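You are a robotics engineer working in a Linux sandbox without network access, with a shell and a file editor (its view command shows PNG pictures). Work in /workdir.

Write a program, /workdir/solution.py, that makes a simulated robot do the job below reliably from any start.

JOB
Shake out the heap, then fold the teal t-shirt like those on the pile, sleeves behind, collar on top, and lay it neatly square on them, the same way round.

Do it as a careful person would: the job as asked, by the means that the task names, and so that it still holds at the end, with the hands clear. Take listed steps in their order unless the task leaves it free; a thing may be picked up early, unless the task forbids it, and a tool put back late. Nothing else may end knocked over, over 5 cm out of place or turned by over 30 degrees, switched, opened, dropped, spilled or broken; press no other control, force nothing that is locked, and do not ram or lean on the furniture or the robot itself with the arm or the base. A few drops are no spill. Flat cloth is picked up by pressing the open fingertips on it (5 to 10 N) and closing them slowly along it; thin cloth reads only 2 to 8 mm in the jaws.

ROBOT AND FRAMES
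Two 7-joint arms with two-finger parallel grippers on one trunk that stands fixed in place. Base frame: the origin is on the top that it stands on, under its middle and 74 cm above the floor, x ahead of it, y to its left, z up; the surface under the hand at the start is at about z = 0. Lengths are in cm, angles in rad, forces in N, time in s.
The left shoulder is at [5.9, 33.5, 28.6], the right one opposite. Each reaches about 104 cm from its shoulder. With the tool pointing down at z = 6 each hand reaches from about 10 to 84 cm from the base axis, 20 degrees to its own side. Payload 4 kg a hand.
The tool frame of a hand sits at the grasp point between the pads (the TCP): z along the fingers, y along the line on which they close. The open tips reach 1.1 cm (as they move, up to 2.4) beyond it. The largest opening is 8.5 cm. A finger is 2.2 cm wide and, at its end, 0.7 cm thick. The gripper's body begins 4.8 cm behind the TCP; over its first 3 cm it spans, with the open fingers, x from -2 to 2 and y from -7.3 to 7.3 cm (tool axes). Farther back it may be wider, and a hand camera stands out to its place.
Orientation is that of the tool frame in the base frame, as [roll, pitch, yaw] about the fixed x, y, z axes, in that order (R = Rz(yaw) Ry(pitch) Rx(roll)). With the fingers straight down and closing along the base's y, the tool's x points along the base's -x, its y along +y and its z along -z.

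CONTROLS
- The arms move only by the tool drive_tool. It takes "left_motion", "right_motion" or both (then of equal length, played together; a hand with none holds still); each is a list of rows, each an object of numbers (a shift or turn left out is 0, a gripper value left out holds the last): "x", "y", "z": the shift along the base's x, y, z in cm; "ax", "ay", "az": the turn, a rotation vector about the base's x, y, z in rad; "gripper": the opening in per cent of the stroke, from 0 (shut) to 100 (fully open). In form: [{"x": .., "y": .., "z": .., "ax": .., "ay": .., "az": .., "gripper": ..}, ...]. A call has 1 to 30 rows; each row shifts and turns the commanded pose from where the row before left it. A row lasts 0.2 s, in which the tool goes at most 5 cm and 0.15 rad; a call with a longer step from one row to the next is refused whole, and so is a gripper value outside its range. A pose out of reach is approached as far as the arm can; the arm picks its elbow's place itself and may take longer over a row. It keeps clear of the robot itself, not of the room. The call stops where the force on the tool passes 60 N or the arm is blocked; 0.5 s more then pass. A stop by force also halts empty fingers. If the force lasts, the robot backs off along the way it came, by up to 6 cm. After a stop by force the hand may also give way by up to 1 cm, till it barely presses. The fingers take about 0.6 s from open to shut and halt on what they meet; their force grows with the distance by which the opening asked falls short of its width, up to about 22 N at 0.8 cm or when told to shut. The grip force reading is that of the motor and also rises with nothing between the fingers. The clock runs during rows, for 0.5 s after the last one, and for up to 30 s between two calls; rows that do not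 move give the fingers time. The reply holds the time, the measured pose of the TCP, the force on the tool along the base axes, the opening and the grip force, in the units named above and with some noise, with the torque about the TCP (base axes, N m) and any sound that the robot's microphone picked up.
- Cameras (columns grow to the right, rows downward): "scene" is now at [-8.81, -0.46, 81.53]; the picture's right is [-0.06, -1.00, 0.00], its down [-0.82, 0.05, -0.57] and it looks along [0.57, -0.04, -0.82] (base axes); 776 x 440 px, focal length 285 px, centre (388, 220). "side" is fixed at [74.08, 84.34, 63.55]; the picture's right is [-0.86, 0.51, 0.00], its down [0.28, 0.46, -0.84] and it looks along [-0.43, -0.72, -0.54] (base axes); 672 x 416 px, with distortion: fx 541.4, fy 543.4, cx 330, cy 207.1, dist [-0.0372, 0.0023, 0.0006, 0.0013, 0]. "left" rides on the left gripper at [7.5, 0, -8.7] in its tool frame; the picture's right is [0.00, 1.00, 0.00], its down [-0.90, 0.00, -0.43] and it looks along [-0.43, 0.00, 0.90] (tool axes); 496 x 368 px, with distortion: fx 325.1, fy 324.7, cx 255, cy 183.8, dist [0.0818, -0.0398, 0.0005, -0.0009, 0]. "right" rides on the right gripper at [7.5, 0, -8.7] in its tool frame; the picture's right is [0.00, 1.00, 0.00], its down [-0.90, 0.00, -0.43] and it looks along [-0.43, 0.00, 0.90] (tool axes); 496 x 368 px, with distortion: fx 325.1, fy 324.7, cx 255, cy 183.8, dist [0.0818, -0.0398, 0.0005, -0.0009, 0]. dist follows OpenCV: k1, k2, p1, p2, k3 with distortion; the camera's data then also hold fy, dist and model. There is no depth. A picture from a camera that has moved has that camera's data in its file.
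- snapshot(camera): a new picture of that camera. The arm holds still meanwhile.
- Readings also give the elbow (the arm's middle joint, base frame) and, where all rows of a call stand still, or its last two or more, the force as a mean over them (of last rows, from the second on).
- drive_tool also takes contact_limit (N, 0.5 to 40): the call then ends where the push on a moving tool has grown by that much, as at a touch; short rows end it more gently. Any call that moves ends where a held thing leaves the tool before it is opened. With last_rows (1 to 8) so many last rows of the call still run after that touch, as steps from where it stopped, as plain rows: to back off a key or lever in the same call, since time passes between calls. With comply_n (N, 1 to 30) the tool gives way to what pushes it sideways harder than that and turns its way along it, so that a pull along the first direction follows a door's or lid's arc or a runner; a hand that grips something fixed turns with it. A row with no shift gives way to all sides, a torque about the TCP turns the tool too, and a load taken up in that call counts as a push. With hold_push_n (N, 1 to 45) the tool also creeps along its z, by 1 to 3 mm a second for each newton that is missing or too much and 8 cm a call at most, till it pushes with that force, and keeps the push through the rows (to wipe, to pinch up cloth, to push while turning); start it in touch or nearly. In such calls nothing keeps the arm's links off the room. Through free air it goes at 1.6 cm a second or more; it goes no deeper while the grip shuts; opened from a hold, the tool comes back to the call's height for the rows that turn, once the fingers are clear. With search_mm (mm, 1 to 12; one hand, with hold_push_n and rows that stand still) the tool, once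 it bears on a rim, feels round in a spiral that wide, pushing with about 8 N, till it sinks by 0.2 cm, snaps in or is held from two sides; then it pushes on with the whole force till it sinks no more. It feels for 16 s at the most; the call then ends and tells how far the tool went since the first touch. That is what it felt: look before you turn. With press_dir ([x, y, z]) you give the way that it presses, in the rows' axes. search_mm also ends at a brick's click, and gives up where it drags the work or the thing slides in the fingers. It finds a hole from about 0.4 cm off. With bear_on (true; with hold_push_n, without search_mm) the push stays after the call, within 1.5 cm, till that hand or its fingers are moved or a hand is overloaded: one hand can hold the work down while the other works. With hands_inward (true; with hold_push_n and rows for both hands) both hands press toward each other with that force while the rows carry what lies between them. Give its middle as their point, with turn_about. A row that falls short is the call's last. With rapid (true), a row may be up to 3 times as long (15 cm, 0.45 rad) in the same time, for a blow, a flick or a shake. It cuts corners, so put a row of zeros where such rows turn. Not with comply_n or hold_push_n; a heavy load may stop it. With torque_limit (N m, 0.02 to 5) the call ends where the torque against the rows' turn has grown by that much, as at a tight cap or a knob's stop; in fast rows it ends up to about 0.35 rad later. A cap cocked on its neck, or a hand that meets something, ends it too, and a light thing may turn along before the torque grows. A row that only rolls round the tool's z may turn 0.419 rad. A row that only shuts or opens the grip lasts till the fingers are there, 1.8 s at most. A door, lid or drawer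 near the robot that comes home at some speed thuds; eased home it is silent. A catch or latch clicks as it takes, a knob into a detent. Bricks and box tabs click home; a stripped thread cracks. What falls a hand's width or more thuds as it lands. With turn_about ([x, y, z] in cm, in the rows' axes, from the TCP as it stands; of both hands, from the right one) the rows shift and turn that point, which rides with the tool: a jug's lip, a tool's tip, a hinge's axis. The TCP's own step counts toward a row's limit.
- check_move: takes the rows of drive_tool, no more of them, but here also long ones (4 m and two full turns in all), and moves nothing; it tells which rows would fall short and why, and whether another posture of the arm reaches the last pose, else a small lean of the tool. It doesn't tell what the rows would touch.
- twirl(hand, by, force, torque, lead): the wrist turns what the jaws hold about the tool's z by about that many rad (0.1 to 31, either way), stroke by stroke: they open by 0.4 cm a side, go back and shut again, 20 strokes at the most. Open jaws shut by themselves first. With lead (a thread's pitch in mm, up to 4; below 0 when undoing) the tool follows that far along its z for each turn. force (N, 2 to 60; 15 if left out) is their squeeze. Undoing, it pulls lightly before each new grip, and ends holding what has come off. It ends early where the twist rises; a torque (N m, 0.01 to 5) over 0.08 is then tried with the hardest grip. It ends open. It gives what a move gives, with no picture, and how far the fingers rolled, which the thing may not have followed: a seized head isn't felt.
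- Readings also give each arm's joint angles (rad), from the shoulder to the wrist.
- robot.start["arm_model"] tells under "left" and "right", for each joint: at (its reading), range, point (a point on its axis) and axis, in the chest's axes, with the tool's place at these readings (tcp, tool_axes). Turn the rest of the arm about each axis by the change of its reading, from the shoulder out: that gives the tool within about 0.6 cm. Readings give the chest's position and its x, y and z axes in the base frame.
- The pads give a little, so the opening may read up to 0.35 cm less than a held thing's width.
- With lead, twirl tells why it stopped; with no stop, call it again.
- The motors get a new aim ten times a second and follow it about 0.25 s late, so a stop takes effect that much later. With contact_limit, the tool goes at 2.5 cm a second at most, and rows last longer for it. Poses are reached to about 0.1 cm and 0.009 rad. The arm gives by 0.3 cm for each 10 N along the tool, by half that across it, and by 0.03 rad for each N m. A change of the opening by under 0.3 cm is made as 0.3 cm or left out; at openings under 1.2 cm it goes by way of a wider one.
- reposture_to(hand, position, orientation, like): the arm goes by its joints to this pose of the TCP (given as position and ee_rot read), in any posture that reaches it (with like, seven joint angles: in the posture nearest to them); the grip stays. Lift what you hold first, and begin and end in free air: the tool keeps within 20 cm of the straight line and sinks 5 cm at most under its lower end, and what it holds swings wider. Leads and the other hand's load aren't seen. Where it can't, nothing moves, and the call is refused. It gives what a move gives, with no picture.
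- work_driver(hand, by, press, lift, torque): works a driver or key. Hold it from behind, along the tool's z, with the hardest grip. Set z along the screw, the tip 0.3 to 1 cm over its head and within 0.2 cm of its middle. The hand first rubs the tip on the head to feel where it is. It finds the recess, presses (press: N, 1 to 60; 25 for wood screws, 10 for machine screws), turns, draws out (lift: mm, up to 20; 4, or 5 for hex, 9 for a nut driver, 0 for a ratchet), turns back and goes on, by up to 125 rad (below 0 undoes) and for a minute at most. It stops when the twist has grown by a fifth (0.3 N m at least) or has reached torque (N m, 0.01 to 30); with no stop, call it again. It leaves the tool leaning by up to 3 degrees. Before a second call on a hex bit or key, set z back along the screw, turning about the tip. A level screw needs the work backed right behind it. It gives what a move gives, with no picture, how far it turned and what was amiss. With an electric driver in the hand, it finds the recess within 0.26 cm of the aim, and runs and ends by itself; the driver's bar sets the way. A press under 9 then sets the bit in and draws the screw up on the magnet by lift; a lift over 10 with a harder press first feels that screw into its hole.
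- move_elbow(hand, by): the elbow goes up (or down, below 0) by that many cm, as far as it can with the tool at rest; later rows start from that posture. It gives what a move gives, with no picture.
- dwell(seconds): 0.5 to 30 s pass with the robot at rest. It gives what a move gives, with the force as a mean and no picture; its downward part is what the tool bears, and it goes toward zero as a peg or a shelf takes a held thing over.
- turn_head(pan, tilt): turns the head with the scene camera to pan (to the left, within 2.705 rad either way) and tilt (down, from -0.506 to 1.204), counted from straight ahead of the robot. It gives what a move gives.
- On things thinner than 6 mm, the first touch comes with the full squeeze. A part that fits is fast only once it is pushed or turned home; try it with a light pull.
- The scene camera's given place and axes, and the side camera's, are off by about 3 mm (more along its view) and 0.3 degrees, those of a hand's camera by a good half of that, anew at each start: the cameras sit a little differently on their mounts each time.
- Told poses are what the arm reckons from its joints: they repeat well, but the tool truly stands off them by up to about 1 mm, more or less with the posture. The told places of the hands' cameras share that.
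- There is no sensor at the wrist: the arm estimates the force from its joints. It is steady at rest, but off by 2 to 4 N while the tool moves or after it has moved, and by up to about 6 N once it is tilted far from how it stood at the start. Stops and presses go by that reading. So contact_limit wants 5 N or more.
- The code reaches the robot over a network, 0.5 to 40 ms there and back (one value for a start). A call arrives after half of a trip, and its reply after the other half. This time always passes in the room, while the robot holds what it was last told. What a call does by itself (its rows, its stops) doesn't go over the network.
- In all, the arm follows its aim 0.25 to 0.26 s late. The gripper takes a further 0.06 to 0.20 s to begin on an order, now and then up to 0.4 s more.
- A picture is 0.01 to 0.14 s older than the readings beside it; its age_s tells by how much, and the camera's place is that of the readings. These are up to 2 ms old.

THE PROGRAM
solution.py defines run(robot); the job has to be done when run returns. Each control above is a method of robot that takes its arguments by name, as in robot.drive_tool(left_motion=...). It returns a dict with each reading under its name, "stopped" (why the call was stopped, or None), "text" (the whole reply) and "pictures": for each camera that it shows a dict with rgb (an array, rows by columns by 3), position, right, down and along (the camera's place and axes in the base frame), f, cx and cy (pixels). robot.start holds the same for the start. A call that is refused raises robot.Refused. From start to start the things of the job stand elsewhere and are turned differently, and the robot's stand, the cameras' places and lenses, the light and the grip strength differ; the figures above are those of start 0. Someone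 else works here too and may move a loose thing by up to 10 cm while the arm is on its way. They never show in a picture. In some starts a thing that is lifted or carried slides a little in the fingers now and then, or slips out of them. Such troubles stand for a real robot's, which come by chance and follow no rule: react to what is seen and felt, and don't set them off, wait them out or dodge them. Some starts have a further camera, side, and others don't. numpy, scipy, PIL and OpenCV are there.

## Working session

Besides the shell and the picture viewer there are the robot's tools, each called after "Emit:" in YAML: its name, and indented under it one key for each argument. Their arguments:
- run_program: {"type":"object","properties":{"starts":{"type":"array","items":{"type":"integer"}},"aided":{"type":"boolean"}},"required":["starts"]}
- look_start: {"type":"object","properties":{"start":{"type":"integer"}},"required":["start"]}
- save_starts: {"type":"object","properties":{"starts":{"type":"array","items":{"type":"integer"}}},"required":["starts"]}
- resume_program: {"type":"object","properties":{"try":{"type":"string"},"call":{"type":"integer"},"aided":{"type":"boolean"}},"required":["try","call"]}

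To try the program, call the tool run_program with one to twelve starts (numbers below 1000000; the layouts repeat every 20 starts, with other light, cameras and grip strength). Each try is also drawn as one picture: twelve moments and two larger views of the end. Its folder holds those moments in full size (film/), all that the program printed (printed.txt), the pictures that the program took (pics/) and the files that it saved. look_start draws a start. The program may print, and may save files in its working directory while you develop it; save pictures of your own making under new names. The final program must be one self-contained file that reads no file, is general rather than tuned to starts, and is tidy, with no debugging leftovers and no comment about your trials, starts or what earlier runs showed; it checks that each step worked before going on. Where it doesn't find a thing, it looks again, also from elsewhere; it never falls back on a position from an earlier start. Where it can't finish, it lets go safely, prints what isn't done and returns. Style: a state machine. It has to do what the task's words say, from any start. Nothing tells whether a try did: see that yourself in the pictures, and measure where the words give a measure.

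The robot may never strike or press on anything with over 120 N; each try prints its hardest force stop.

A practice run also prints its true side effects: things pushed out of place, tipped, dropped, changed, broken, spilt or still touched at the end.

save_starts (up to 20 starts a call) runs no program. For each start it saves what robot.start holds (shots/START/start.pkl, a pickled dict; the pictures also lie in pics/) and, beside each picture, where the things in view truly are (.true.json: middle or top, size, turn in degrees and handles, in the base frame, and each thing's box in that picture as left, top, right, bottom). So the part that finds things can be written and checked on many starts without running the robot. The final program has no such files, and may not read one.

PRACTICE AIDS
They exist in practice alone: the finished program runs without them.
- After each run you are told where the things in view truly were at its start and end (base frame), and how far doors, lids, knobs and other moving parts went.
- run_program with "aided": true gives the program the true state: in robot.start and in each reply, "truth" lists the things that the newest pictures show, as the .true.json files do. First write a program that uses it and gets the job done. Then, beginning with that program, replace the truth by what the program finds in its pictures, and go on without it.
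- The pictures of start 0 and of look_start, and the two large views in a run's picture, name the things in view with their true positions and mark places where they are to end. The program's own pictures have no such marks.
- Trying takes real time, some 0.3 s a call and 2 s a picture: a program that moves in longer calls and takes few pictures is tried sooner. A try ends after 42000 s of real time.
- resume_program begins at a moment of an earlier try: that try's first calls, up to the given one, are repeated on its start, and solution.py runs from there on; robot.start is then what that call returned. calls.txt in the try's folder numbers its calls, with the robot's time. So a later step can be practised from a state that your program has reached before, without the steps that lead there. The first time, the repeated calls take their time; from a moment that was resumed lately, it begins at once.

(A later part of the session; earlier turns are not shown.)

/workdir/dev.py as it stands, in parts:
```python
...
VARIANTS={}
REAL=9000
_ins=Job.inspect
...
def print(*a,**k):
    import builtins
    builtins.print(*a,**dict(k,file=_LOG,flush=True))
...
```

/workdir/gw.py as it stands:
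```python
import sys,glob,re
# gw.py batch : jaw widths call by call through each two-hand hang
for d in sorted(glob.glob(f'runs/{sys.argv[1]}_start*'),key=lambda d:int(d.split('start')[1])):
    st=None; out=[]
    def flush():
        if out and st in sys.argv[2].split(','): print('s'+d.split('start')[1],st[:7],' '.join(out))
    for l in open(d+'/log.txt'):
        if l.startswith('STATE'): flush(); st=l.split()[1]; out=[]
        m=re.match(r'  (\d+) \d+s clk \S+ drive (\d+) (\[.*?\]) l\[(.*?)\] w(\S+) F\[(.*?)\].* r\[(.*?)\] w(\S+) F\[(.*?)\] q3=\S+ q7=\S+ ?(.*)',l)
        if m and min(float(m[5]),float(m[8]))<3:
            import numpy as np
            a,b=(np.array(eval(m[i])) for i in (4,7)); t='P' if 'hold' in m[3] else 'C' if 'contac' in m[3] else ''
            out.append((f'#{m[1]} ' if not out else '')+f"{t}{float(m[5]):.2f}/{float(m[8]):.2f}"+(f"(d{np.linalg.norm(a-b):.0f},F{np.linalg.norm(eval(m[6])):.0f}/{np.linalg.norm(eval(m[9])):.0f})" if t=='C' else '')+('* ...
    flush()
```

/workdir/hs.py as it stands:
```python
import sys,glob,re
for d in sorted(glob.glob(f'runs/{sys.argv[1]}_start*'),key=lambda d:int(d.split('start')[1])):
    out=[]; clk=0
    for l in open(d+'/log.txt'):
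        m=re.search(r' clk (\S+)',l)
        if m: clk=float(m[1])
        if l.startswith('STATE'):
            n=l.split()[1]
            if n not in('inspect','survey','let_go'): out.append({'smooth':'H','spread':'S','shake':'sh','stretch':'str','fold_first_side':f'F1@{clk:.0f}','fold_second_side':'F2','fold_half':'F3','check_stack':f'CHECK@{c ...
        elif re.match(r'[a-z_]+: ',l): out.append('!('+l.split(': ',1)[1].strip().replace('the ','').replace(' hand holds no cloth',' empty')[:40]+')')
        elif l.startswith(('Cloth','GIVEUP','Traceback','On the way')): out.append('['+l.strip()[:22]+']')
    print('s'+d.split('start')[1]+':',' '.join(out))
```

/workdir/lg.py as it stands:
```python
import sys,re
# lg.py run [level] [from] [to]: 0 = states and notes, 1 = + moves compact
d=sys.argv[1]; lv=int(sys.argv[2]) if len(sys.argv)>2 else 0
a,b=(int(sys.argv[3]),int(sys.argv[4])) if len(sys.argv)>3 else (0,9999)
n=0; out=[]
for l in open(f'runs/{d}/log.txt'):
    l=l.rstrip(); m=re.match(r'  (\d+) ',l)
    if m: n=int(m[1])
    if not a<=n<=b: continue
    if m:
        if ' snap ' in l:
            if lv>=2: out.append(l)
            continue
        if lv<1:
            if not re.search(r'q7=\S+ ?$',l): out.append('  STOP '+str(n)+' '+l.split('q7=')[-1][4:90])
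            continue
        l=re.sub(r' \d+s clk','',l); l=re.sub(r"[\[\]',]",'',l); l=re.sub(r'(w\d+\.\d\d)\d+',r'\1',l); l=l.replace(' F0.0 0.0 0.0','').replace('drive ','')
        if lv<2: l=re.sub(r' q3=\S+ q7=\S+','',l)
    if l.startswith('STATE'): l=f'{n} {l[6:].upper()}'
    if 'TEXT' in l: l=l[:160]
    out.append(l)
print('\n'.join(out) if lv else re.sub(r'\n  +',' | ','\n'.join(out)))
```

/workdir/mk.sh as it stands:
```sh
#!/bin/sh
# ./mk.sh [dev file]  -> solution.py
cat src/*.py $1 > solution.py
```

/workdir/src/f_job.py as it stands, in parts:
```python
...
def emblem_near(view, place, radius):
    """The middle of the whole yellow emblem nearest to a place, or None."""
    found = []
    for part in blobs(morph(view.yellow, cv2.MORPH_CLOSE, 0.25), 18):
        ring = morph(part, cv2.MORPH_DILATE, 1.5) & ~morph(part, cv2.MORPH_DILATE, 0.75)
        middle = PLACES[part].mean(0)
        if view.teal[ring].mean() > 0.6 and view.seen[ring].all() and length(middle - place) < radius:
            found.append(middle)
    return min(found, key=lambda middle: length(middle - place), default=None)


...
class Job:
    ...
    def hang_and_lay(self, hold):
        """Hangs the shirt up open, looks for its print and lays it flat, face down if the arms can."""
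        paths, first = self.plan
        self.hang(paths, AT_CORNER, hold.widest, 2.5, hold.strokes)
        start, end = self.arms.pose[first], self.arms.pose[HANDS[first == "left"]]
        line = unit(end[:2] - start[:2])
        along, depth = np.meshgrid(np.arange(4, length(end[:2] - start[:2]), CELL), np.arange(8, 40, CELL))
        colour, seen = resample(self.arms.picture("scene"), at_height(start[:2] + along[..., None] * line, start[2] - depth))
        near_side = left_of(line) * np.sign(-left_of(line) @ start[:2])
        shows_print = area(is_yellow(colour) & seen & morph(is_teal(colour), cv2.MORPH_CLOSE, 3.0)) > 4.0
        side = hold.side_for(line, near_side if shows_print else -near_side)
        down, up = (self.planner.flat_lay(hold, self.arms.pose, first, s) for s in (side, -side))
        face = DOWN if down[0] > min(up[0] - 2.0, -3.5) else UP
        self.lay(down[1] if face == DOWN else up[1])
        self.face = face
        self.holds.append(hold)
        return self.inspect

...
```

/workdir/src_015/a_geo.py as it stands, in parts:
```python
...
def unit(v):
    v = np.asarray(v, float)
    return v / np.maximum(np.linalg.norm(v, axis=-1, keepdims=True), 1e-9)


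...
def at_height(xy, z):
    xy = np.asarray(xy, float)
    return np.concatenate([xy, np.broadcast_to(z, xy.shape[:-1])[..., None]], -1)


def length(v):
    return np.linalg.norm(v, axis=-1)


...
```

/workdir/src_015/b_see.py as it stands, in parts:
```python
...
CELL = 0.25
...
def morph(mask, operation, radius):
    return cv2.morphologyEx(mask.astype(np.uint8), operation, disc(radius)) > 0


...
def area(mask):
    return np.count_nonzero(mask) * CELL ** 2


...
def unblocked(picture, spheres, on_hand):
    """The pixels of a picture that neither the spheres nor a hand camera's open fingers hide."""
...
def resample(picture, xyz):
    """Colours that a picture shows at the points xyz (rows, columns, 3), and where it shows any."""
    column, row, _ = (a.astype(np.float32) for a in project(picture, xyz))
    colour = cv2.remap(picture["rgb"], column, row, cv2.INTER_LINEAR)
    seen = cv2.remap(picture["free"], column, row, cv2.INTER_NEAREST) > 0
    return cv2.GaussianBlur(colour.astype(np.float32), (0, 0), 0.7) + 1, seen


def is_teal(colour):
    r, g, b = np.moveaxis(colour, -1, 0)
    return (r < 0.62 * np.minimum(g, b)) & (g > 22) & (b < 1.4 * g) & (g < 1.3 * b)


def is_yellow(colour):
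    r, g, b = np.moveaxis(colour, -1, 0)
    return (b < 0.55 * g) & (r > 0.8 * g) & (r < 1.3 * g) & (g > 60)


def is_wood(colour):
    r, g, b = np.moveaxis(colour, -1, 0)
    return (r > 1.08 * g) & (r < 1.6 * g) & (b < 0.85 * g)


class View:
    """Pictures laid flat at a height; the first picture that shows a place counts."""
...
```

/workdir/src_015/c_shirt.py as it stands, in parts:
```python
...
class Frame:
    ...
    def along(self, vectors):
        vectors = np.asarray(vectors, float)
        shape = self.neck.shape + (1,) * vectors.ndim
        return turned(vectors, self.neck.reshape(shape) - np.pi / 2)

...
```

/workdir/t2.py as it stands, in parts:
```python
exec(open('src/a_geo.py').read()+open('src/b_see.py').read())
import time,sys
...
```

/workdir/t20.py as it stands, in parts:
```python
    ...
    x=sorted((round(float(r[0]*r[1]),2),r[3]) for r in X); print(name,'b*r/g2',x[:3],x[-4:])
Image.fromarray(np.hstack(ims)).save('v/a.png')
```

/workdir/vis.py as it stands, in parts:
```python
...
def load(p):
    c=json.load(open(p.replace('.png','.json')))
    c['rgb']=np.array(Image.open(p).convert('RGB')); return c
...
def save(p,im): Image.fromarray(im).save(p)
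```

View /workdir/v/a.png

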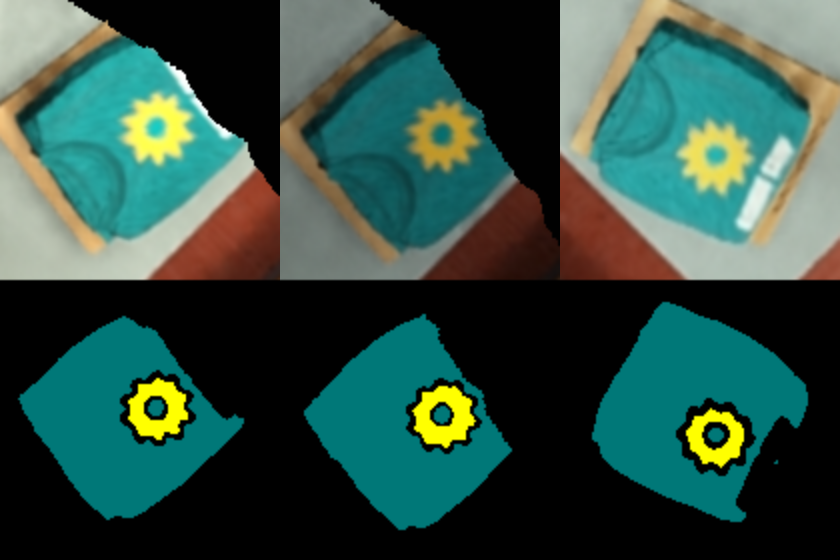

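```bash
cd /workdir; python3 - <<'EOF'
def edit(path,*pairs):
    s=open(path).read()
    for a,b in pairs:
        assert s.count(a)==1,(path,s.count(a),a)
        s=s.replace(a,b)
    open(path,'w').write(s)
edit('src/b_see.py',
('''(b < 0.55 * g) & (r > 0.8 * g) & (r < 1.3 * g) & (g > 60)''','''(b < 0.64 * g) & (b * r < 0.64 * g * g) & (r > 0.8 * g) & (r < 1.4 * g) & (g > 60)'''),
('''(r > 1.08 * g) & (r < 1.6 * g) & (b < 0.85 * g)''','''(r > 1.03 * g) & (r < 1.6 * g) & (b < 0.88 * g) & (r > 1.28 * b)'''))
edit('src/f_job.py',
('''morph(part, cv2.MORPH_DILATE, 1.5) & ~morph(part, cv2.MORPH_DILATE, 0.75)''','''morph(part, cv2.MORPH_DILATE, 1.75) & ~morph(part, cv2.MORPH_DILATE, 1.0)'''))
EOF
python3 t19.py | grep -E "emb|wood|pile_err|cams|\("  | grep -E "emb|wood|pile_err"; cat > t21.py <<'EOF'
from t3 import *
import pickle,glob,re
# emblem in the hand pictures over the pile (survey and check), and the print test on the hanging shirt
bad=0;n=0;areas=[]
for d in sorted(glob.glob('runs/01[035]_start*')):
    i=int(d.split('start')[1]); T=json.load(open(f'shots/{i}/pics/000_scene.true.json'))['things']; pc=np.array(T[1]['centre'][:2])
    st=None
    for l in open(d+'/log.txt'):
        if l.startswith('STATE'): st=l.split()[1]
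        m=re.match(r'  (\d+) snap (left|right)',l)
        if m and st in('survey','check_stack'):
            p=next(iter(pickle.load(open(f'{d}/snap_{int(m[1]):03d}_{m[2]}.pkl','rb'))['pictures'].values())); p=dict(p,free=unblocked(p,[],True))
            v=View([p],0.0); e=emblem_near(v,pc,25); n+=1
            if e is None: bad+=1; print(d,st,m[1])
print(n,bad)
EOF
python3 t21.py
```

```text
  emb      n=10 low [(0.19, 1036), (0.23, 1016), (0.39, 1007)] med 0.67 high [(1.25, 6), (1.28, 1004), (1.52, 1033)]
  pile_err n=60 low [(0.74, 6), (0.77, 1033), (0.98, 16)] med 2.17 high [(4.17, 1015), (4.61, 1029), (4.78, 5)]
  wood     n=60 low [(60.0, 1029), (60.25, 1008), (62.44, 1023)] med 85.12 high [(132.75, 1006), (137.31, 6), (149.12, 1026)]
  wood2    n=60 low [(0.0, 3), (0.0, 4), (0.0, 5)] med 0.19 high [(8.56, 1036), (9.12, 16), (10.0, 1020)]
  emb      n=2 low [(0.15, 6), (0.29, 1026)] med 0.29 high [(0.15, 6), (0.29, 1026)]
runs/010_start17 check_stack 202
93 1
```

```bash
cd /workdir; cat > t22.py <<'EOF'
from t3 import *
import pickle,glob,re
from PIL import Image
out=[];ims=[]
def old(c):
    r, g, b = np.moveaxis(c, -1, 0); return (b < 0.55 * g) & (r > 0.8 * g) & (r < 1.3 * g) & (g > 60)
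for d in sorted(glob.glob('runs/01[35]_start*')):
    st=None; L=open(d+'/log.txt').read().split('\n')
    for k,l in enumerate(L):
        if l.startswith('STATE'): st=l.split()[1]
        m=re.search(r' l(\[.*?\]) w.* r(\[.*?\]) w',l)
        if m: P=[np.array(eval(m[j])) for j in (1,2)]
        m=re.match(r'  (\d+) snap scene',l)
        if m and st in('spread','smooth') and P[0][2]>40:
            p=pickle.load(open(f'{d}/snap_{int(m[1]):03d}_scene.pkl','rb'))['pictures']['scene']; p=dict(p,free=unblocked(p,[],False))
            a,b=P; line=unit(b[:2]-a[:2]); along,depth=np.meshgrid(np.arange(4,length(b[:2]-a[:2]),CELL),np.arange(8,40,CELL))
            c,seen=resample(p,at_height(a[:2]+along[...,None]*line,a[2]-2.4-depth)); t=seen&morph(is_teal(c),cv2.MORPH_CLOSE,3.0)
            out.append((round(area(old(c)&t),1),round(area(is_yellow(c)&t),1),st[:2]))
print(sorted(out))
EOF
python3 t22.py
```

```text
[(np.float64(0.0), np.float64(0.0), 'sm'), (np.float64(0.0), np.float64(0.0), 'sm'), (np.float64(0.0), np.float64(0.0), 'sm'), (np.float64(0.0), np.float64(0.0), 'sm'), (np.float64(0.0), np.float64(0.0), 'sm'), (np.float64(0.0), np.float64(0.0), 'sm'), (np.float64(0.0), np.float64(0.0), 'sm'), (np.float64(0.0), np.float64(0.0), 'sm'), (np.float64(0.0), np.float64(0.0), 'sm'), (np.float64(0.0), np.float64(0.0), 'sm'), (np.float64(0.0), np.float64(0.0), 'sm'), (np.float64(0.0), np.float64(0.0), 'sm'), (np.float64(0.0), np.float64(0.0), 'sm'), (np.float64(0.0), np.float64(0.0), 'sm'), (np.float64(0.0), np.float64(0.0), 'sm'), (np.float64(0.0), np.float64(0.0), 'sm'), (np.float64(0.0), np.float64(0.0), 'sm'), (np.float64(0.0), np.float64(0.0), 'sm'), (np.float64(0.0), np.float64(0.0), 'sm'), (np.float64(0.0), np.float64(0.0), 'sm'), (np.float64(0.0), np.float64(0.0), 'sp'),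 (np.float64(0.0), np.float64(0.0), 'sp'), (np.float64(0.0), np.float64(0.0), 'sp'), (np.float64(0.0), np.float64(0.0), 'sp'), (np.float64(0.0), np.float64(0.0), 'sp'), (np.float64(0.0), np.float64(0.0), 'sp'), (np.float64(1.9), np.float64(3.8), 'sp'), (np.float64(2.9), np.float64(3.7), 'sm'), (np.float64(14.5), np.float64(18.8), 'sp'), (np.float64(17.3), np.float64(21.5), 'sp'), (np.float64(18.3), np.float64(22.4), 'sp'), (np.float64(21.4), np.float64(30.4), 'sm'), (np.float64(22.2), np.float64(28.9), 'sp'), (np.float64(22.9), np.float64(28.7), 'sp'), (np.float64(23.2), np.float64(42.8), 'sp'), (np.float64(24.2), np.float64(30.5), 'sp'), (np.float64(24.7), np.float64(31.3), 'sp'), (np.float64(29.1), np.float64(38.0), 'sm'), (np.float64(29.7), np.float64(36.6), 'sm'), (np.float64(30.7), np.float64(36.4), 'sp'), (np.float64(32.8), np.float64(39.3), 'sp')]
```

```bash
cd /workdir; python3 - <<'EOF'
s=open('t22.py').read()
s=s.replace("print(sorted(out))","Image.fromarray(np.hstack(ims)).save('v/a.png')").replace("            out.append(","            if 0<area(is_yellow(c)&t)<20: print(d,m[1],st); ims.append(p['rgb'][:300,230:550])\n            out.append(")
exec(s)
EOF
```

```text
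runs/013_start0 68 spread
runs/013_start4 123 spread
runs/015_start13 194 smooth
```

View /workdir/v/a.png

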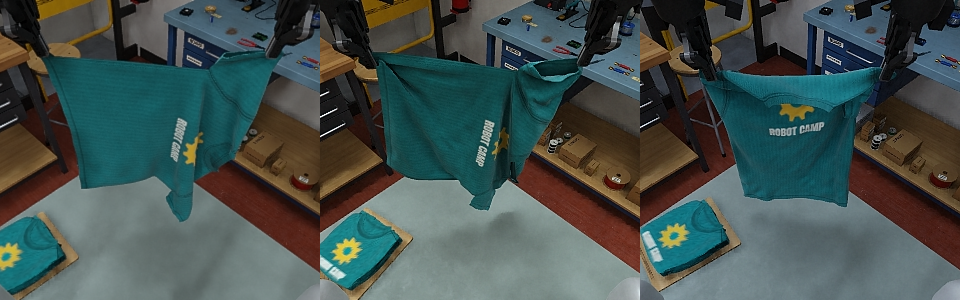

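```bash
cd /workdir; sed -i 's/cv2.MORPH_CLOSE, 3.0)) > 4.0/cv2.MORPH_CLOSE, 3.0)) > 1.0/; s/np.arange(8, 40, CELL)/np.arange(5, 40, CELL)/' src/f_job.py; grep -n "shows_print =" src/f_job.py; cat sv.py; python3 sv.py 015 2,8,14,15,4,16
```

```text
367:        shows_print = area(is_yellow(colour) & seen & morph(is_teal(colour), cv2.MORPH_CLOSE, 3.0)) > 1.0
import sys,glob,pickle,re,json
from vis import *
from PIL import Image
# sv.py batch starts : oblique views of the pile after stacking (second check picture, scene, side)
ims=[]
for i in sys.argv[2].split(','):
    d=f'runs/{sys.argv[1]}_start{i}'; st=None; pile=None; got=[]
    for l in open(d+'/log.txt'):
        if l.startswith('STATE'):
            if st=='check_stack': break
            st=l.split()[1]
        m=re.match(r'  pile \[(\S+), (\S+)\]',l)
        if m and pile is None: pile=[float(x) for x in m.groups()]
        m=re.match(r'  (\d+) snap (left|right)',l)
        if m and st in('stack','check_stack'): got.append((st,m[1],m[2]))
    for st,n,h in [g for g in got if g[0]=='check_stack'][1:2]:
        c=pickle.load(open(f'{d}/snap_{int(n):03d}_{h}.pkl','rb'))['pictures'][h]
        u,v=project(c,np.array([pile+[6.]])); r=125; im=cv2.getRectSubPix(c['rgb'],(2*r,2*r),(float(u[0]),float(v[0]))).astype(np.float32)
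        g=np.median(im[80:170,80:170,1]); im=np.clip((im/g)**1.8*140,0,255).astype(np.uint8)
        im=cv2.resize(im,(400,400),interpolation=cv2.INTER_CUBIC); cv2.putText(im,f's{i}',(2,12),0,0.45,(255,255,0),1); ims.append(im)
save('v/a.png',sheet(ims,4))
```

View /workdir/v/a.png

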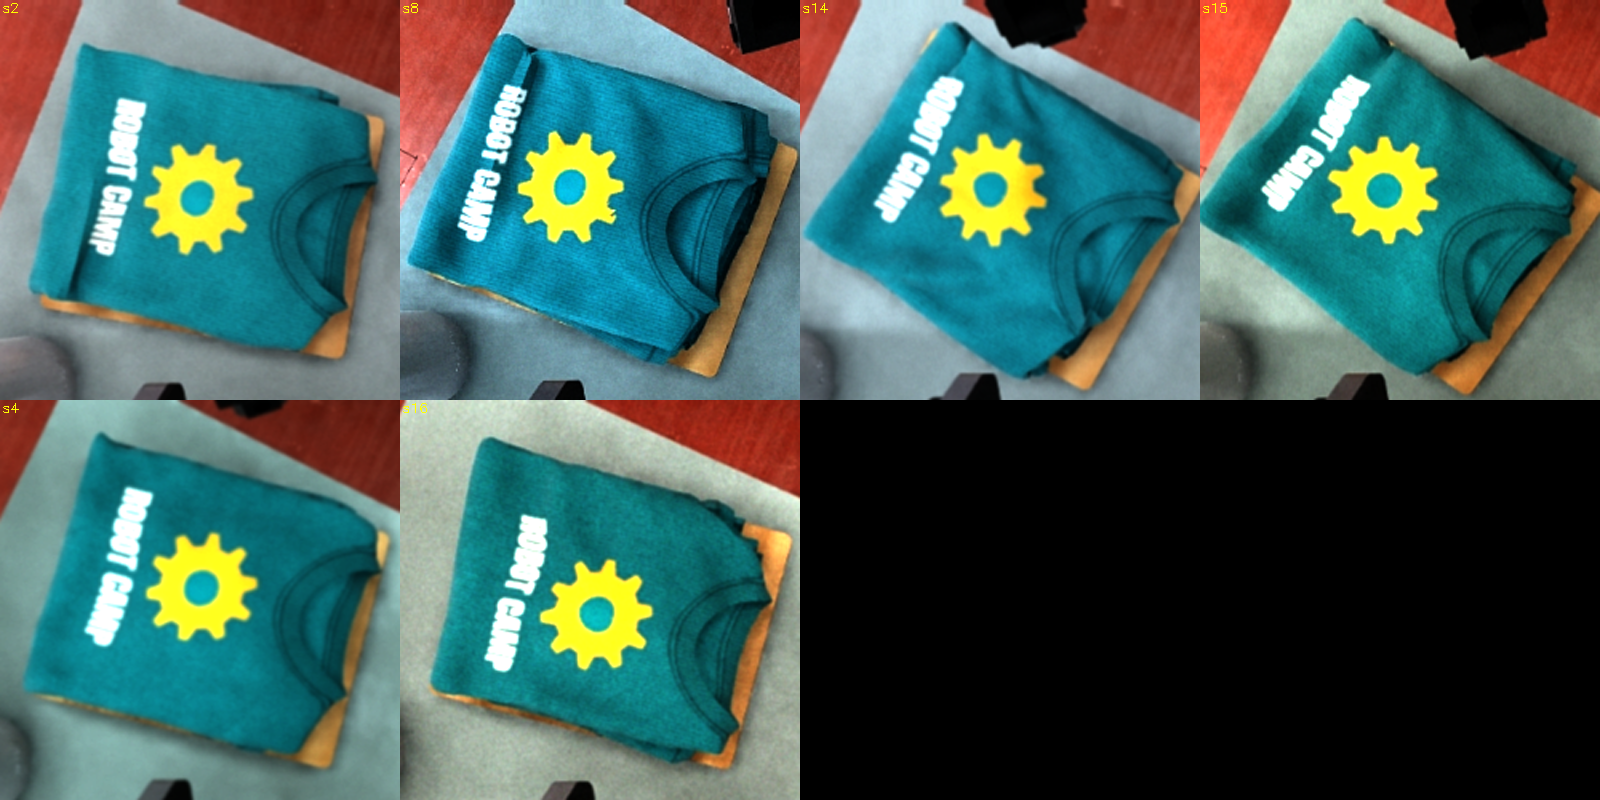

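```bash
cd /workdir; sed -i 's/^REAL=9000/REAL=12500/' dev.py; ./mk.sh dev.py; FLAT="[39,1,128]" FACE=1 timeout 100 python3 mock.py 0 1 > m1.err 2>&1; python3 lg.py mock_0_1 | cut -c1-100 | head -12; grep -c Traceback runs/mock_0_1/log.txt; rm -rf src_017; cp -r src src_017
```

```text
VARIANT {}
0 SURVEY | pile [29.4, 42.4] collar -49.5 [24.8, 21.9] top 4.6 emblem [-3.3, -0.3]
7 INSPECT | shirt area 1699 long 55.0 | fits ['c0.07 o0.99 e0', 'c5.08 o0.78 e56'] [38.9, 0.9] 128.0
10 FOLD_FIRST_SIDE | shirt area 1697 long 55.2 | sides [17.0, 17.0, 17.0, 17.0, 21.4, 27.1, 21.4] [-
21 FOLD_SECOND_SIDE | shirt area 1287 long 51.1 | sides [11.0, 11.4, 11.4, 11.5, 11.2, 11.3, 11.4] [
32 FOLD_HALF | shirt area 994 long 48.5 | sides [10.7, 11.5, 11.3, 11.4, 11.0, 11.3, 11.1] [-10.6, -
43 STACK | shirt area 574 long 34.1 | sides [0.0, 0.0, 0.0, 12.2, 11.5, 11.0, 11.1] [0.0, 0.0, 0.0, 
62 CHECK_STACK
check_stack: the pile is not where it seemed to be
66 LET_GO
66 CHECK_STACK
check_stack: the pile is not where it seemed to be
0
```

Emit:
run_program:
  starts: [20,21,25,26,27,29,30,31,32,33,38,39]
  aided: true

```text
start 20: the program ran to its end; ended at 285 s after 167 calls; force stops 0; side effects: none; picture: runs/019_start20/film.png
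truly, at the start (base frame, cm): teal t-shirt middle [35.9, 5.6, 3.5], its own corners (two of the hem, then the upper outer ends) [[30.0, 0.2, 0.2], [34.0, 6.9, 0.1], [44.1, -0.2, 0.1], [26.5, 6.5, 0.4]], the middle of its top edge [46.1, 8.3, 0.2], 17% lying open; folded teal t-shirt middle [29.4, 42.2, 3.9], turned -138.0 degrees; folded teal t-shirt middle [29.3, 41.3, 1.8], turned -139.0 degrees; shirt board middle [28.9, 42.2, 0.4], turned -139.0 degrees
truly, at the end (base frame, cm): teal t-shirt middle [27.8, 42.6, 6.2], its own corners (two of the hem, then the upper outer ends) [[41.4, 38.9, 5.5], [28.7, 29.6, 5.5], [28.1, 42.4, 6.2], [27.0, 38.0, 6.8]], the middle of its top edge [35.8, 32.9, 5.1], 29% lying open; folded teal t-shirt middle [29.4, 42.2, 3.9], turned -138.0 degrees; folded teal t-shirt middle [29.3, 41.3, 1.8], turned -139.0 degrees; shirt board middle [28.9, 42.2, 0.4], turned -139.0 degrees

start 21: the program ran to its end; ended at 246 s after 143 calls; force stops 0; side effects: none; picture: runs/019_start21/film.png
truly, at the start (base frame, cm): teal t-shirt middle [36.2, 2.9, 3.5], its own corners (two of the hem, then the upper outer ends) [[42.2, 8.3, 0.2], [38.1, 1.6, 0.1], [28.0, 8.7, 0.1], [45.6, 2.0, 0.4]], the middle of its top edge [26.0, 0.2, 0.2], 17% lying open; folded teal t-shirt middle [29.7, 41.0, 3.9], turned -137.0 degrees; folded teal t-shirt middle [29.7, 40.1, 1.8], turned -139.0 degrees; shirt board middle [29.2, 41.0, 0.4], turned -138.0 degrees
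truly, at the end (base frame, cm): teal t-shirt middle [29.0, 41.8, 6.1], its own corners (two of the hem, then the upper outer ends) [[41.8, 38.4, 5.1], [26.4, 28.4, 5.5], [28.1, 39.2, 5.4], [31.0, 41.1, 6.1]], the middle of its top edge [38.5, 31.7, 4.7], 31% lying open; folded teal t-shirt middle [29.6, 41.1, 3.9], turned -137.0 degrees; folded teal t-shirt middle [29.6, 40.2, 1.8], turned -139.0 degrees; shirt board middle [29.2, 41.1, 0.4], turned -138.0 degrees

start 25: the program ran to its end; ended at 495 s after 301 calls; force stops 0; side effects: none; picture: runs/019_start25/film.png
truly, at the start (base frame, cm): teal t-shirt middle [37.6, 4.1, 3.7], its own corners (two of the hem, then the upper outer ends) [[43.3, 0.2, 0.2], [38.0, 1.2, 0.2], [29.2, 11.2, 0.1], [43.1, 7.6, 0.5]], the middle of its top edge [35.5, 7.1, 5.7], 16% lying open; folded teal t-shirt middle [27.7, 41.2, 3.9], turned -131.0 degrees; folded teal t-shirt middle [28.4, 40.4, 1.8], turned -132.0 degrees; shirt board middle [27.2, 41.2, 0.4], turned -132.0 degrees
truly, at the end (base frame, cm): teal t-shirt middle [48.8, 8.9, 1.1], its own corners (two of the hem, then the upper outer ends) [[31.6, -7.9, 1.9], [34.5, -8.4, 0.4], [55.6, -2.9, 0.2], [41.9, 19.2, 0.7]], the middle of its top edge [64.4, 21.3, 0.1], 42% lying open; folded teal t-shirt middle [27.7, 41.2, 3.9], turned -131.0 degrees; folded teal t-shirt middle [28.4, 40.4, 1.8], turned -132.0 degrees; shirt board middle [27.2, 41.2, 0.4], turned -132.0 degrees

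start 26: the program ran to its end; ended at 426 s after 237 calls; force stops 0; side effects: camp shirt is still touched; picture: runs/019_start26/film.png
truly, at the start (base frame, cm): teal t-shirt middle [17.1, -15.0, 3.5], its own corners (two of the hem, then the upper outer ends) [[22.4, -21.0, 0.2], [15.8, -16.9, 0.1], [22.8, -6.8, 0.1], [16.2, -24.4, 0.4]], the middle of its top edge [14.3, -4.8, 0.2], 17% lying open; folded teal t-shirt middle [51.5, -11.0, 3.9], turned 154.0 degrees; folded teal t-shirt middle [51.0, -11.8, 1.8], turned 152.0 degrees; shirt board middle [51.3, -10.5, 0.4], turned 153.0 degrees
truly, at the end (base frame, cm): teal t-shirt middle [23.9, 11.7, 0.8], its own corners (two of the hem, then the upper outer ends) [[34.3, 35.9, 0.2], [33.2, 12.6, 0.3], [2.4, -8.4, 0.9], [47.3, 11.9, 1.3]], the middle of its top edge [26.4, -7.2, 0.2], 57% lying open; folded teal t-shirt middle [51.4, -10.9, 3.9], turned 153.0 degrees; folded teal t-shirt middle [51.0, -11.7, 1.8], turned 152.0 degrees

start 27: the program ran to its end; ended at 311 s after 181 calls; force stops 0; side effects: none; picture: runs/019_start27/film.png
truly, at the start (base frame, cm): teal t-shirt middle [34.5, 4.4, 3.7], its own corners (two of the hem, then the upper outer ends) [[28.8, 8.3, 0.2], [34.1, 7.3, 0.2], [43.0, -2.7, 0.1], [29.0, 0.9, 0.5]], the middle of its top edge [36.6, 1.5, 5.7], 17% lying open; folded teal t-shirt middle [30.2, 38.3, 3.9], turned -138.0 degrees; folded teal t-shirt middle [30.2, 37.3, 1.8], turned -139.0 degrees; shirt board middle [29.7, 38.3, 0.4], turned -138.0 degrees
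truly, at the end (base frame, cm): teal t-shirt middle [29.4, 39.2, 6.2], its own corners (two of the hem, then the upper outer ends) [[40.7, 35.7, 5.4], [28.5, 27.3, 5.4], [34.6, 37.7, 5.9], [32.5, 33.7, 6.8]], the middle of its top edge [37.9, 28.2, 4.6], 30% lying open; folded teal t-shirt middle [30.1, 38.7, 3.9], turned -139.0 degrees; folded teal t-shirt middle [30.1, 37.4, 1.8], turned -139.0 degrees; shirt board middle [29.7, 38.3, 0.4], turned -138.0 degrees

start 29: the program ran to its end; ended at 545 s after 311 calls; force stops 0; side effects: none; picture: runs/019_start29/film.png
truly, at the start (base frame, cm): teal t-shirt middle [36.2, 2.9, 3.5], its own corners (two of the hem, then the upper outer ends) [[42.2, 8.3, 0.2], [38.1, 1.6, 0.1], [28.0, 8.7, 0.1], [45.6, 2.1, 0.4]], the middle of its top edge [26.0, 0.2, 0.2], 17% lying open; folded teal t-shirt middle [27.9, 43.5, 3.9], turned -136.0 degrees; folded teal t-shirt middle [27.9, 42.7, 1.8], turned -137.0 degrees; shirt board middle [27.4, 43.5, 0.4], turned -136.0 degrees
truly, at the end (base frame, cm): teal t-shirt middle [26.7, 43.6, 6.2], its own corners (two of the hem, then the upper outer ends) [[38.3, 45.5, 5.8], [27.2, 32.6, 6.4], [31.7, 42.3, 6.2], [27.2, 36.9, 7.0]], the middle of its top edge [34.7, 33.0, 4.3], 29% lying open; folded teal t-shirt middle [27.9, 43.9, 3.9], turned -135.0 degrees; folded teal t-shirt middle [28.0, 43.1, 1.8], turned -136.0 degrees; shirt board middle [27.4, 43.5, 0.4], turned -136.0 degrees

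start 30: the program ran to its end; ended at 336 s after 200 calls; force stops 0; side effects: none; picture: runs/019_start30/film.png
truly, at the start (base frame, cm): teal t-shirt middle [37.6, 4.1, 3.7], its own corners (two of the hem, then the upper outer ends) [[43.3, 0.2, 0.2], [38.0, 1.2, 0.2], [29.2, 11.2, 0.1], [43.1, 7.6, 0.5]], the middle of its top edge [35.5, 7.0, 5.7], 16% lying open; folded teal t-shirt middle [30.4, 40.3, 3.9], turned -131.0 degrees; folded teal t-shirt middle [31.1, 39.5, 1.8], turned -132.0 degrees; shirt board middle [29.9, 40.2, 0.4], turned -131.0 degrees
truly, at the end (base frame, cm): teal t-shirt middle [30.9, 40.2, 6.1], its own corners (two of the hem, then the upper outer ends) [[41.8, 38.3, 5.6], [32.7, 28.6, 5.7], [32.5, 36.2, 6.2], [38.5, 40.4, 6.1]], the middle of its top edge [41.3, 33.4, 3.8], 29% lying open; folded teal t-shirt middle [30.4, 40.3, 3.9], turned -131.0 degrees; folded teal t-shirt middle [31.1, 39.5, 1.8], turned -132.0 degrees; shirt board middle [29.9, 40.3, 0.4], turned -131.0 degrees

start 31: the program ran to its end; ended at 223 s after 128 calls; force stops 0; side effects: none; picture: runs/019_start31/film.png
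truly, at the start (base frame, cm): teal t-shirt middle [37.6, 4.1, 3.7], its own corners (two of the hem, then the upper outer ends) [[43.3, 0.2, 0.2], [38.0, 1.2, 0.2], [29.2, 11.2, 0.1], [43.1, 7.6, 0.5]], the middle of its top edge [35.5, 7.0, 5.7], 16% lying open; folded teal t-shirt middle [29.3, 40.3, 3.9], turned -143.0 degrees; folded teal t-shirt middle [28.9, 39.1, 1.8], turned -145.0 degrees; shirt board middle [28.8, 40.4, 0.4], turned -144.0 degrees
truly, at the end (base frame, cm): teal t-shirt middle [28.6, 41.4, 6.4], its own corners (two of the hem, then the upper outer ends) [[38.3, 35.9, 5.4], [26.4, 31.2, 5.5], [30.0, 37.9, 5.9], [36.9, 38.4, 7.0]], the middle of its top edge [37.5, 31.3, 5.0], 29% lying open; folded teal t-shirt middle [29.3, 40.3, 3.9], turned -143.0 degrees; folded teal t-shirt middle [28.9, 39.1, 1.8], turned -145.0 degrees; shirt board middle [28.8, 40.4, 0.4], turned -144.0 degrees

start 32: the program ran to its end; ended at 448 s after 243 calls; force stops 0; side effects: none; picture: runs/019_start32/film.png
truly, at the start (base frame, cm): teal t-shirt middle [35.9, 5.6, 3.5], its own corners (two of the hem, then the upper outer ends) [[30.0, 0.2, 0.2], [34.0, 6.9, 0.1], [44.1, -0.2, 0.1], [26.5, 6.5, 0.4]], the middle of its top edge [46.1, 8.3, 0.2], 17% lying open; folded teal t-shirt middle [29.2, 39.7, 3.9], turned -131.0 degrees; folded teal t-shirt middle [29.9, 38.9, 1.8], turned -132.0 degrees; shirt board middle [28.7, 39.7, 0.4], turned -132.0 degrees
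truly, at the end (base frame, cm): teal t-shirt middle [28.4, 39.9, 6.1], its own corners (two of the hem, then the upper outer ends) [[41.1, 36.1, 5.6], [27.5, 25.4, 5.1], [32.9, 37.8, 5.5], [26.7, 38.0, 6.2]], the middle of its top edge [39.0, 31.6, 4.1], 30% lying open; folded teal t-shirt middle [28.7, 40.3, 3.9], turned -132.0 degrees; folded teal t-shirt middle [29.8, 39.0, 1.8], turned -132.0 degrees; shirt board middle [28.7, 39.7, 0.4], turned -132.0 degrees

start 33: the program ran to its end; ended at 537 s after 321 calls; force stops 0; side effects: none; picture: runs/019_start33/film.png
truly, at the start (base frame, cm): teal t-shirt middle [37.6, 4.1, 3.7], its own corners (two of the hem, then the upper outer ends) [[43.3, 0.2, 0.2], [38.0, 1.2, 0.2], [29.2, 11.2, 0.1], [43.1, 7.6, 0.5]], the middle of its top edge [35.5, 7.1, 5.7], 16% lying open; folded teal t-shirt middle [35.3, 36.3, 3.9], turned -144.0 degrees; folded teal t-shirt middle [34.8, 35.0, 1.8], turned -146.0 degrees; shirt board middle [34.9, 36.4, 0.4], turned -145.0 degrees
truly, at the end (base frame, cm): teal t-shirt middle [34.8, 37.7, 6.3], its own corners (two of the hem, then the upper outer ends) [[44.9, 33.5, 5.9], [34.6, 25.8, 6.9], [35.9, 35.0, 6.5], [41.4, 35.2, 6.6]], the middle of its top edge [41.3, 26.2, 5.1], 29% lying open; folded teal t-shirt middle [35.3, 36.3, 3.9], turned -144.0 degrees; folded teal t-shirt middle [34.8, 35.0, 1.8], turned -146.0 degrees; shirt board middle [34.9, 36.4, 0.4], turned -145.0 degrees

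start 38: the program ran to its end; ended at 431 s after 248 calls; force stops 0; side effects: none; picture: runs/019_start38/film.png
truly, at the start (base frame, cm): teal t-shirt middle [34.5, 4.4, 3.7], its own corners (two of the hem, then the upper outer ends) [[28.8, 8.3, 0.2], [34.1, 7.3, 0.2], [43.0, -2.7, 0.1], [29.0, 0.9, 0.5]], the middle of its top edge [36.6, 1.5, 5.7], 17% lying open; folded teal t-shirt middle [29.1, 40.5, 3.9], turned -134.0 degrees; folded teal t-shirt middle [29.4, 39.8, 1.8], turned -135.0 degrees; shirt board middle [28.6, 40.5, 0.4], turned -134.0 degrees
truly, at the end (base frame, cm): teal t-shirt middle [34.8, 7.0, 0.9], its own corners (two of the hem, then the upper outer ends) [[53.3, 31.5, 0.2], [51.0, 4.0, 0.6], [12.5, -7.0, 1.7], [49.1, -0.3, 0.3]], the middle of its top edge [23.4, -6.3, 0.2], 48% lying open; folded teal t-shirt middle [29.1, 40.5, 3.9], turned -134.0 degrees; folded teal t-shirt middle [29.4, 39.8, 1.8], turned -135.0 degrees; shirt board middle [28.6, 40.5, 0.4], turned -134.0 degrees

start 39: the program ran to its end; ended at 583 s after 346 calls; force stops 0; side effects: none; picture: runs/019_start39/film.png
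truly, at the start (base frame, cm): teal t-shirt middle [35.9, 5.6, 3.5], its own corners (two of the hem, then the upper outer ends) [[30.0, 0.2, 0.2], [34.0, 6.9, 0.1], [44.1, -0.2, 0.1], [26.5, 6.5, 0.4]], the middle of its top edge [46.1, 8.3, 0.2], 17% lying open; folded teal t-shirt middle [29.8, 38.7, 3.9], turned -127.0 degrees; folded teal t-shirt middle [30.7, 38.2, 1.8], turned -128.0 degrees; shirt board middle [29.3, 38.6, 0.4], turned -128.0 degrees
truly, at the end (base frame, cm): teal t-shirt middle [31.1, 39.0, 6.0], its own corners (two of the hem, then the upper outer ends) [[44.5, 38.8, 5.1], [34.2, 27.8, 5.7], [36.3, 40.2, 5.6], [32.7, 32.4, 6.6]], the middle of its top edge [41.6, 32.2, 3.3], 29% lying open; folded teal t-shirt middle [29.8, 38.7, 3.9], turned -127.0 degrees; folded teal t-shirt middle [30.7, 38.2, 1.8], turned -128.0 degrees; shirt board middle [29.3, 38.6, 0.4], turned -128.0 degrees
```

```bash
cd /workdir; python3 hs.py 019; python3 gw.py 019 stretch,spread,smooth | cut -c1-110
```

```text
s20: sh sh str S H F1@180 F2 F3 stack CHECK@269
s21: sh sh str H F1@152 F2 F3 stack CHECK@238
s25: sh str H sh sh str S H H S sh str S !(right empty) S !(right empty) [GIVEUP real time]
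s26: sh sh str !(an arm fell short of its goal) str sh sh sh str !(an arm fell short of its goal) S S sh str sh str !(an arm fell short of its goal) [GIVEUP real time]
s27: sh sh sh str S H F1@205 F2 F3 stack CHECK@303
s29: sh sh str S S !(an arm fell short of its goal) H !(right empty) str S H H S F1@430 F2 F3 stack CHECK@534
s30: sh str H !(right empty) str S H F1@235 F2 F3 stack CHECK@328
s31: sh str H F1@122 F2 F3 stack CHECK@217
s32: sh sh str sh sh sh str sh str H F1@334 F2 F3 stack CHECK@440
s33: sh str !(left empty) str !(left empty) str sh str sh str !(left empty) str S H S H F1@443 F2 F3 stack CHECK@531
s38: sh sh sh sh sh str sh str S sh str S !(right empty) str [GIVEUP real time]
s39: sh sh str sh str S S S H H S !(right empty) str S F1@457 F2 F3 stack !(stopped in row 1 (left hand): arm was bl) !(an arm fell short of its goal) CHECK@563
s20 stretch #42 P0.43/0.43 0.43/0.43 C0.43/0.43(d56,F1/3) 0.43/0.43 0.43/0.43 0.43/0.43
s20 spread #64 P0.23/0.40 0.23/0.36 C0.23/0.36(d40,F2/3) 0.23/0.36 0.23/0.36 0.23/0.36
s20 smooth #88 P0.40/0.36 0.20/0.33 C0.20/0.33(d35,F3/6) 0.20/0.33 0.20/0.33 0.20/0.33
s21 stretch #42 P0.53/0.67 0.53/0.64 C0.53/0.59(d51,F4/4) 0.53/0.59 0.53/0.59 0.53/0.59
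s21 smooth #65 P0.20/0.45 0.20/0.39 C0.20/0.39(d35,F4/3) 0.20/0.39 0.20/0.39 0.20/0.39
s25 stretch #28 P0.40/0.72 0.40/0.68 C0.40/0.68(d52,F5/5) 0.40/0.68 0.40/0.68 0.40/0.68
s25 smooth #50 P0.16/0.16 0.16/0.16 C0.16/0.16(d36,F2/5) 0.16/0.16 0.16/0.16 0.16/0.16
s25 stretch #101 P0.48/0.40 0.43/0.40 C0.43/0.40(d55,F2/3) 0.43/0.40 0.43/0.40 0.43/0.40
s25 spread #123 P0.36/0.20 0.29/0.20 C0.29/0.20(d43,F3/5) 0.29/0.20 0.29/0.20 0.29/0.20
s25 smooth #147 P0.55/0.29 0.24/0.29 C0.24/0.29(d36,F3/4) 0.24/0.29 0.24/0.29 0.24/0.29
s25 smooth #170 P0.53/0.20 0.29/0.20 C0.29/0.20(d36,F2/5) 0.29/0.20 0.29/0.20 0.29/0.20
s25 spread #193 P0.40/0.36 0.40/0.36 C0.40/0.36(d42,F5/5) 0.40/0.36 0.40/0.36 0.40/0.36
s25 stretch #230 P0.29/0.24 0.29/0.20 C0.32/0.20(d55,F2/3) 0.29/0.20 0.29/0.20 0.29/0.20
s25 spread #252 P0.43/0.36 0.40/0.32 C0.40/0.00(d41,F1/2)
s25 spread #278 P0.40/0.40 0.40/0.36 C0.36/0.04(d25,F1/2)
s26 stretch #45 P0.59/0.73 0.51/0.68 C0.51/0.68(d48,F5/5) 0.51/0.68 0.51/0.68 0.51/0.68
s26 stretch #115 P0.59/0.43 0.41/0.43 C0.43/0.43(d53,F3/4) 0.43/0.43 0.43/0.43 0.41/0.43 0.41/0.43
s26 spread #139 P0.19/0.43 0.19/0.41 C0.19/0.41(d43,F4/5) 0.19/0.41 0.19/0.41 0.19/0.41
s26 spread #164 P0.41/0.68 0.41/0.68 C0.41/0.68(d39,F4/6) 0.41/0.68 0.41/0.65 0.41/0.65
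s26 stretch #218 P0.89/0.43 0.84/0.43 C0.84/0.43(d50,F2/3) 0.84/0.43 0.84/0.43 0.84/0.43
s27 stretch #56 P0.55/0.35 0.35/0.35 C0.35/0.35(d55,F2/3) 0.35/0.35 0.35/0.35 0.35/0.35
s27 spread #78 P0.20/0.28 0.20/0.28 C0.20/0.28(d43,F1/4) 0.20/0.28 0.20/0.28 0.20/0.28
s27 smooth #103 P0.20/0.15 0.15/0.15 C0.15/0.15(d36,F2/4) 0.15/0.15 0.15/0.15 0.15/0.15
s29 stretch #42 P0.56/0.69 0.41/0.64 C0.41/0.64(d55,F1/2) 0.41/0.64 0.36/0.60 0.36/0.60
s29 spread #64 P0.28/0.60 0.28/0.36 C0.28/0.36(d41,F3/4) 0.28/0.36 0.28/0.36 0.28/0.36
s29 spread #87 P0.28/0.41 0.28/0.41 C0.28/0.41(d38,F4/4) 0.28/0.41 0.28/0.41 0.28/0.41 0.28/0.41
s29 smooth #112 P0.64/0.56 0.32/0.52 C0.32/0.00(d32,F2/1)
s29 stretch #138 P0.41/0.60 0.41/0.60 C0.41/0.56(d52,F1/3) 0.41/0.56 0.41/0.56 0.36/0.56
s29 spread #160 P0.41/0.24 0.36/0.20 C0.36/0.20(d43,F3/4) 0.36/0.20 0.36/0.20 0.32/0.20
s29 smooth #185 P0.56/0.43 0.28/0.41 C0.28/0.41(d34,F2/3) 0.28/0.41 0.28/0.41 0.28/0.41
s29 smooth #208 P0.41/0.15 0.36/0.15 C0.36/0.15(d35,F2/6) 0.36/0.15 0.36/0.15 0.36/0.15
s29 spread #231 P0.36/0.52 0.36/0.48 C0.36/0.48(d41,F3/3) 0.36/0.48 0.36/0.48 0.36/0.48
s30 stretch #28 P0.73/0.89 0.63/0.76 C0.59/0.76(d51,F2/4) 0.59/0.76 0.43/0.76 0.40/0.76
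s30 smooth #50 P0.36/0.43 0.36/0.36 C0.36/0.00(d36,F1/2)
s30 stretch #76 P0.76/0.73 0.73/0.43 C0.69/0.43(d55,F5/5) 0.69/0.43 0.69/0.43 0.69/0.43
s30 spread #99 P0.26/0.73 0.26/0.36 C0.26/0.36(d42,F5/4) 0.26/0.36 0.26/0.36 0.26/0.36
s30 smooth #122 P0.59/0.59 0.33/0.26 C0.33/0.26(d33,F4/5) 0.33/0.26 0.33/0.23 0.33/0.23
s31 stretch #28 P0.46/0.68 0.42/0.65 C0.42/0.65(d50,F1/3) 0.42/0.65 0.42/0.65 0.42/0.68
s31 smooth #50 P0.42/0.30 0.42/0.30 C0.42/0.27(d35,F3/2) 0.42/0.27 0.34/0.27 0.34/0.27
s32 stretch #42 P0.70/0.35 0.70/0.35 C0.66/0.31(d52,F4/2) 0.66/0.31 0.66/0.31 0.62/0.31
s32 stretch #106 P0.39/0.59 0.39/0.59 C0.39/0.59(d51,F3/2) 0.39/0.59 0.39/0.51 0.39/0.51
s32 stretch #142 P0.51/0.39 0.47/0.39 C0.47/0.39(d48,F2/3) 0.47/0.39 0.47/0.39 0.47/0.39
s32 smooth #165 P0.31/0.35 0.27/0.31 C0.27/0.31(d35,F5/5) 0.27/0.31 0.27/0.31 0.27/0.31
s33 stretch #28 P0.00/0.65 0.00/0.65
s33 stretch #39 P0.81/0.65 0.68/0.59 C0.00/0.59(d56,F1/1)
s33 stretch #65 P0.65/0.81 0.27/0.73 C0.27/0.73(d51,F1/4) 0.27/0.73 0.27/0.68 0.27/0.68
s33 stretch #102 P0.41/0.65 0.35/0.59 C0.35/0.59(d56,F3/3) 0.35/0.59 0.35/0.59 0.35/0.59
s33 stretch #138 P0.08/0.32 0.08/0.32
s33 stretch #149 P0.19/0.35 0.19/0.35 C0.19/0.35(d53,F2/4) 0.19/0.35 0.19/0.35 0.19/0.35
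s33 spread #172 P0.43/0.32 0.41/0.32 C0.41/0.32(d41,F4/5) 0.41/0.32 0.41/0.32 0.41/0.32
s33 smooth #197 P0.16/0.16 0.16/0.16 C0.16/0.16(d34,F3/5) 0.16/0.16 0.16/0.16 0.16/0.16
s33 spread #220 P0.68/0.57 0.65/0.35 C0.65/0.35(d40,F4/5) 0.65/0.35 0.65/0.35 0.65/0.32
s33 smooth #243 P0.57/0.19 0.35/0.19 C0.35/0.19(d35,F5/5) 0.35/0.19 0.35/0.19 0.35/0.19
s38 stretch #84 P0.30/0.41 0.30/0.30 C0.30/0.30(d55,F4/7) 0.30/0.30 0.30/0.22 0.30/0.22
s38 stretch #121 P0.44/0.59 0.41/0.44 C0.37/0.44(d53,F4/4) 0.37/0.44 0.37/0.44 0.37/0.44
s38 spread #143 P0.41/0.37 0.37/0.37 C0.37/0.37(d43,F4/4) 0.37/0.37 0.37/0.37 0.37/0.37
s38 stretch #180 P0.48/0.48 0.48/0.48 C0.48/0.48(d55,F1/3) 0.48/0.48 0.48/0.44 0.48/0.44
s38 spread #202 P0.33/0.48 0.33/0.41 C0.33/0.00(d43,F2/3)
s38 stretch #229 P0.41/0.63 0.41/0.59 C0.41/0.59(d56,F3/6) 0.41/0.59 0.41/0.48 0.41/0.48
s39 stretch #42 P0.64/0.81 0.53/0.69 C0.32/0.69(d50,F2/3) 0.28/0.69 0.28/0.64 0.28/0.69
s39 stretch #78 P0.48/0.44 0.44/0.44 C0.44/0.44(d56,F6/1) 0.44/0.44 0.44/0.44 0.44/0.44
s39 spread #100 P0.44/0.44 0.44/0.39 C0.39/0.39(d42,F5/4) 0.39/0.39 0.39/0.39 0.39/0.39
s39 spread #123 P0.28/0.44 0.28/0.23 C0.28/0.23(d42,F5/3) 0.28/0.23 0.28/0.23 0.28/0.23
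s39 spread #146 P0.44/0.44 0.39/0.39 C0.39/0.39(d41,F4/2) 0.39/0.39 0.37/0.39 0.39/0.39
s39 smooth #169 P0.44/0.39 0.21/0.37 C0.21/0.37(d35,F5/3) 0.21/0.37 0.21/0.32 0.21/0.32
s39 smooth #193 P0.23/0.32 0.23/0.32 C0.23/0.32(d35,F4/3) 0.23/0.32 0.23/0.28 0.23/0.28
s39 spread #216 P0.76/0.44 0.71/0.44 C0.71/0.00(d43,F4/2)
s39 stretch #242 P0.55/0.69 0.53/0.55 C0.53/0.32(d55,F6/3) 0.53/0.32 0.53/0.32 0.48/0.32
s39 spread #264 P0.48/0.53 0.39/0.23 C0.28/0.23(d42,F4/3) 0.23/0.23 0.28/0.23 0.28/0.23
```

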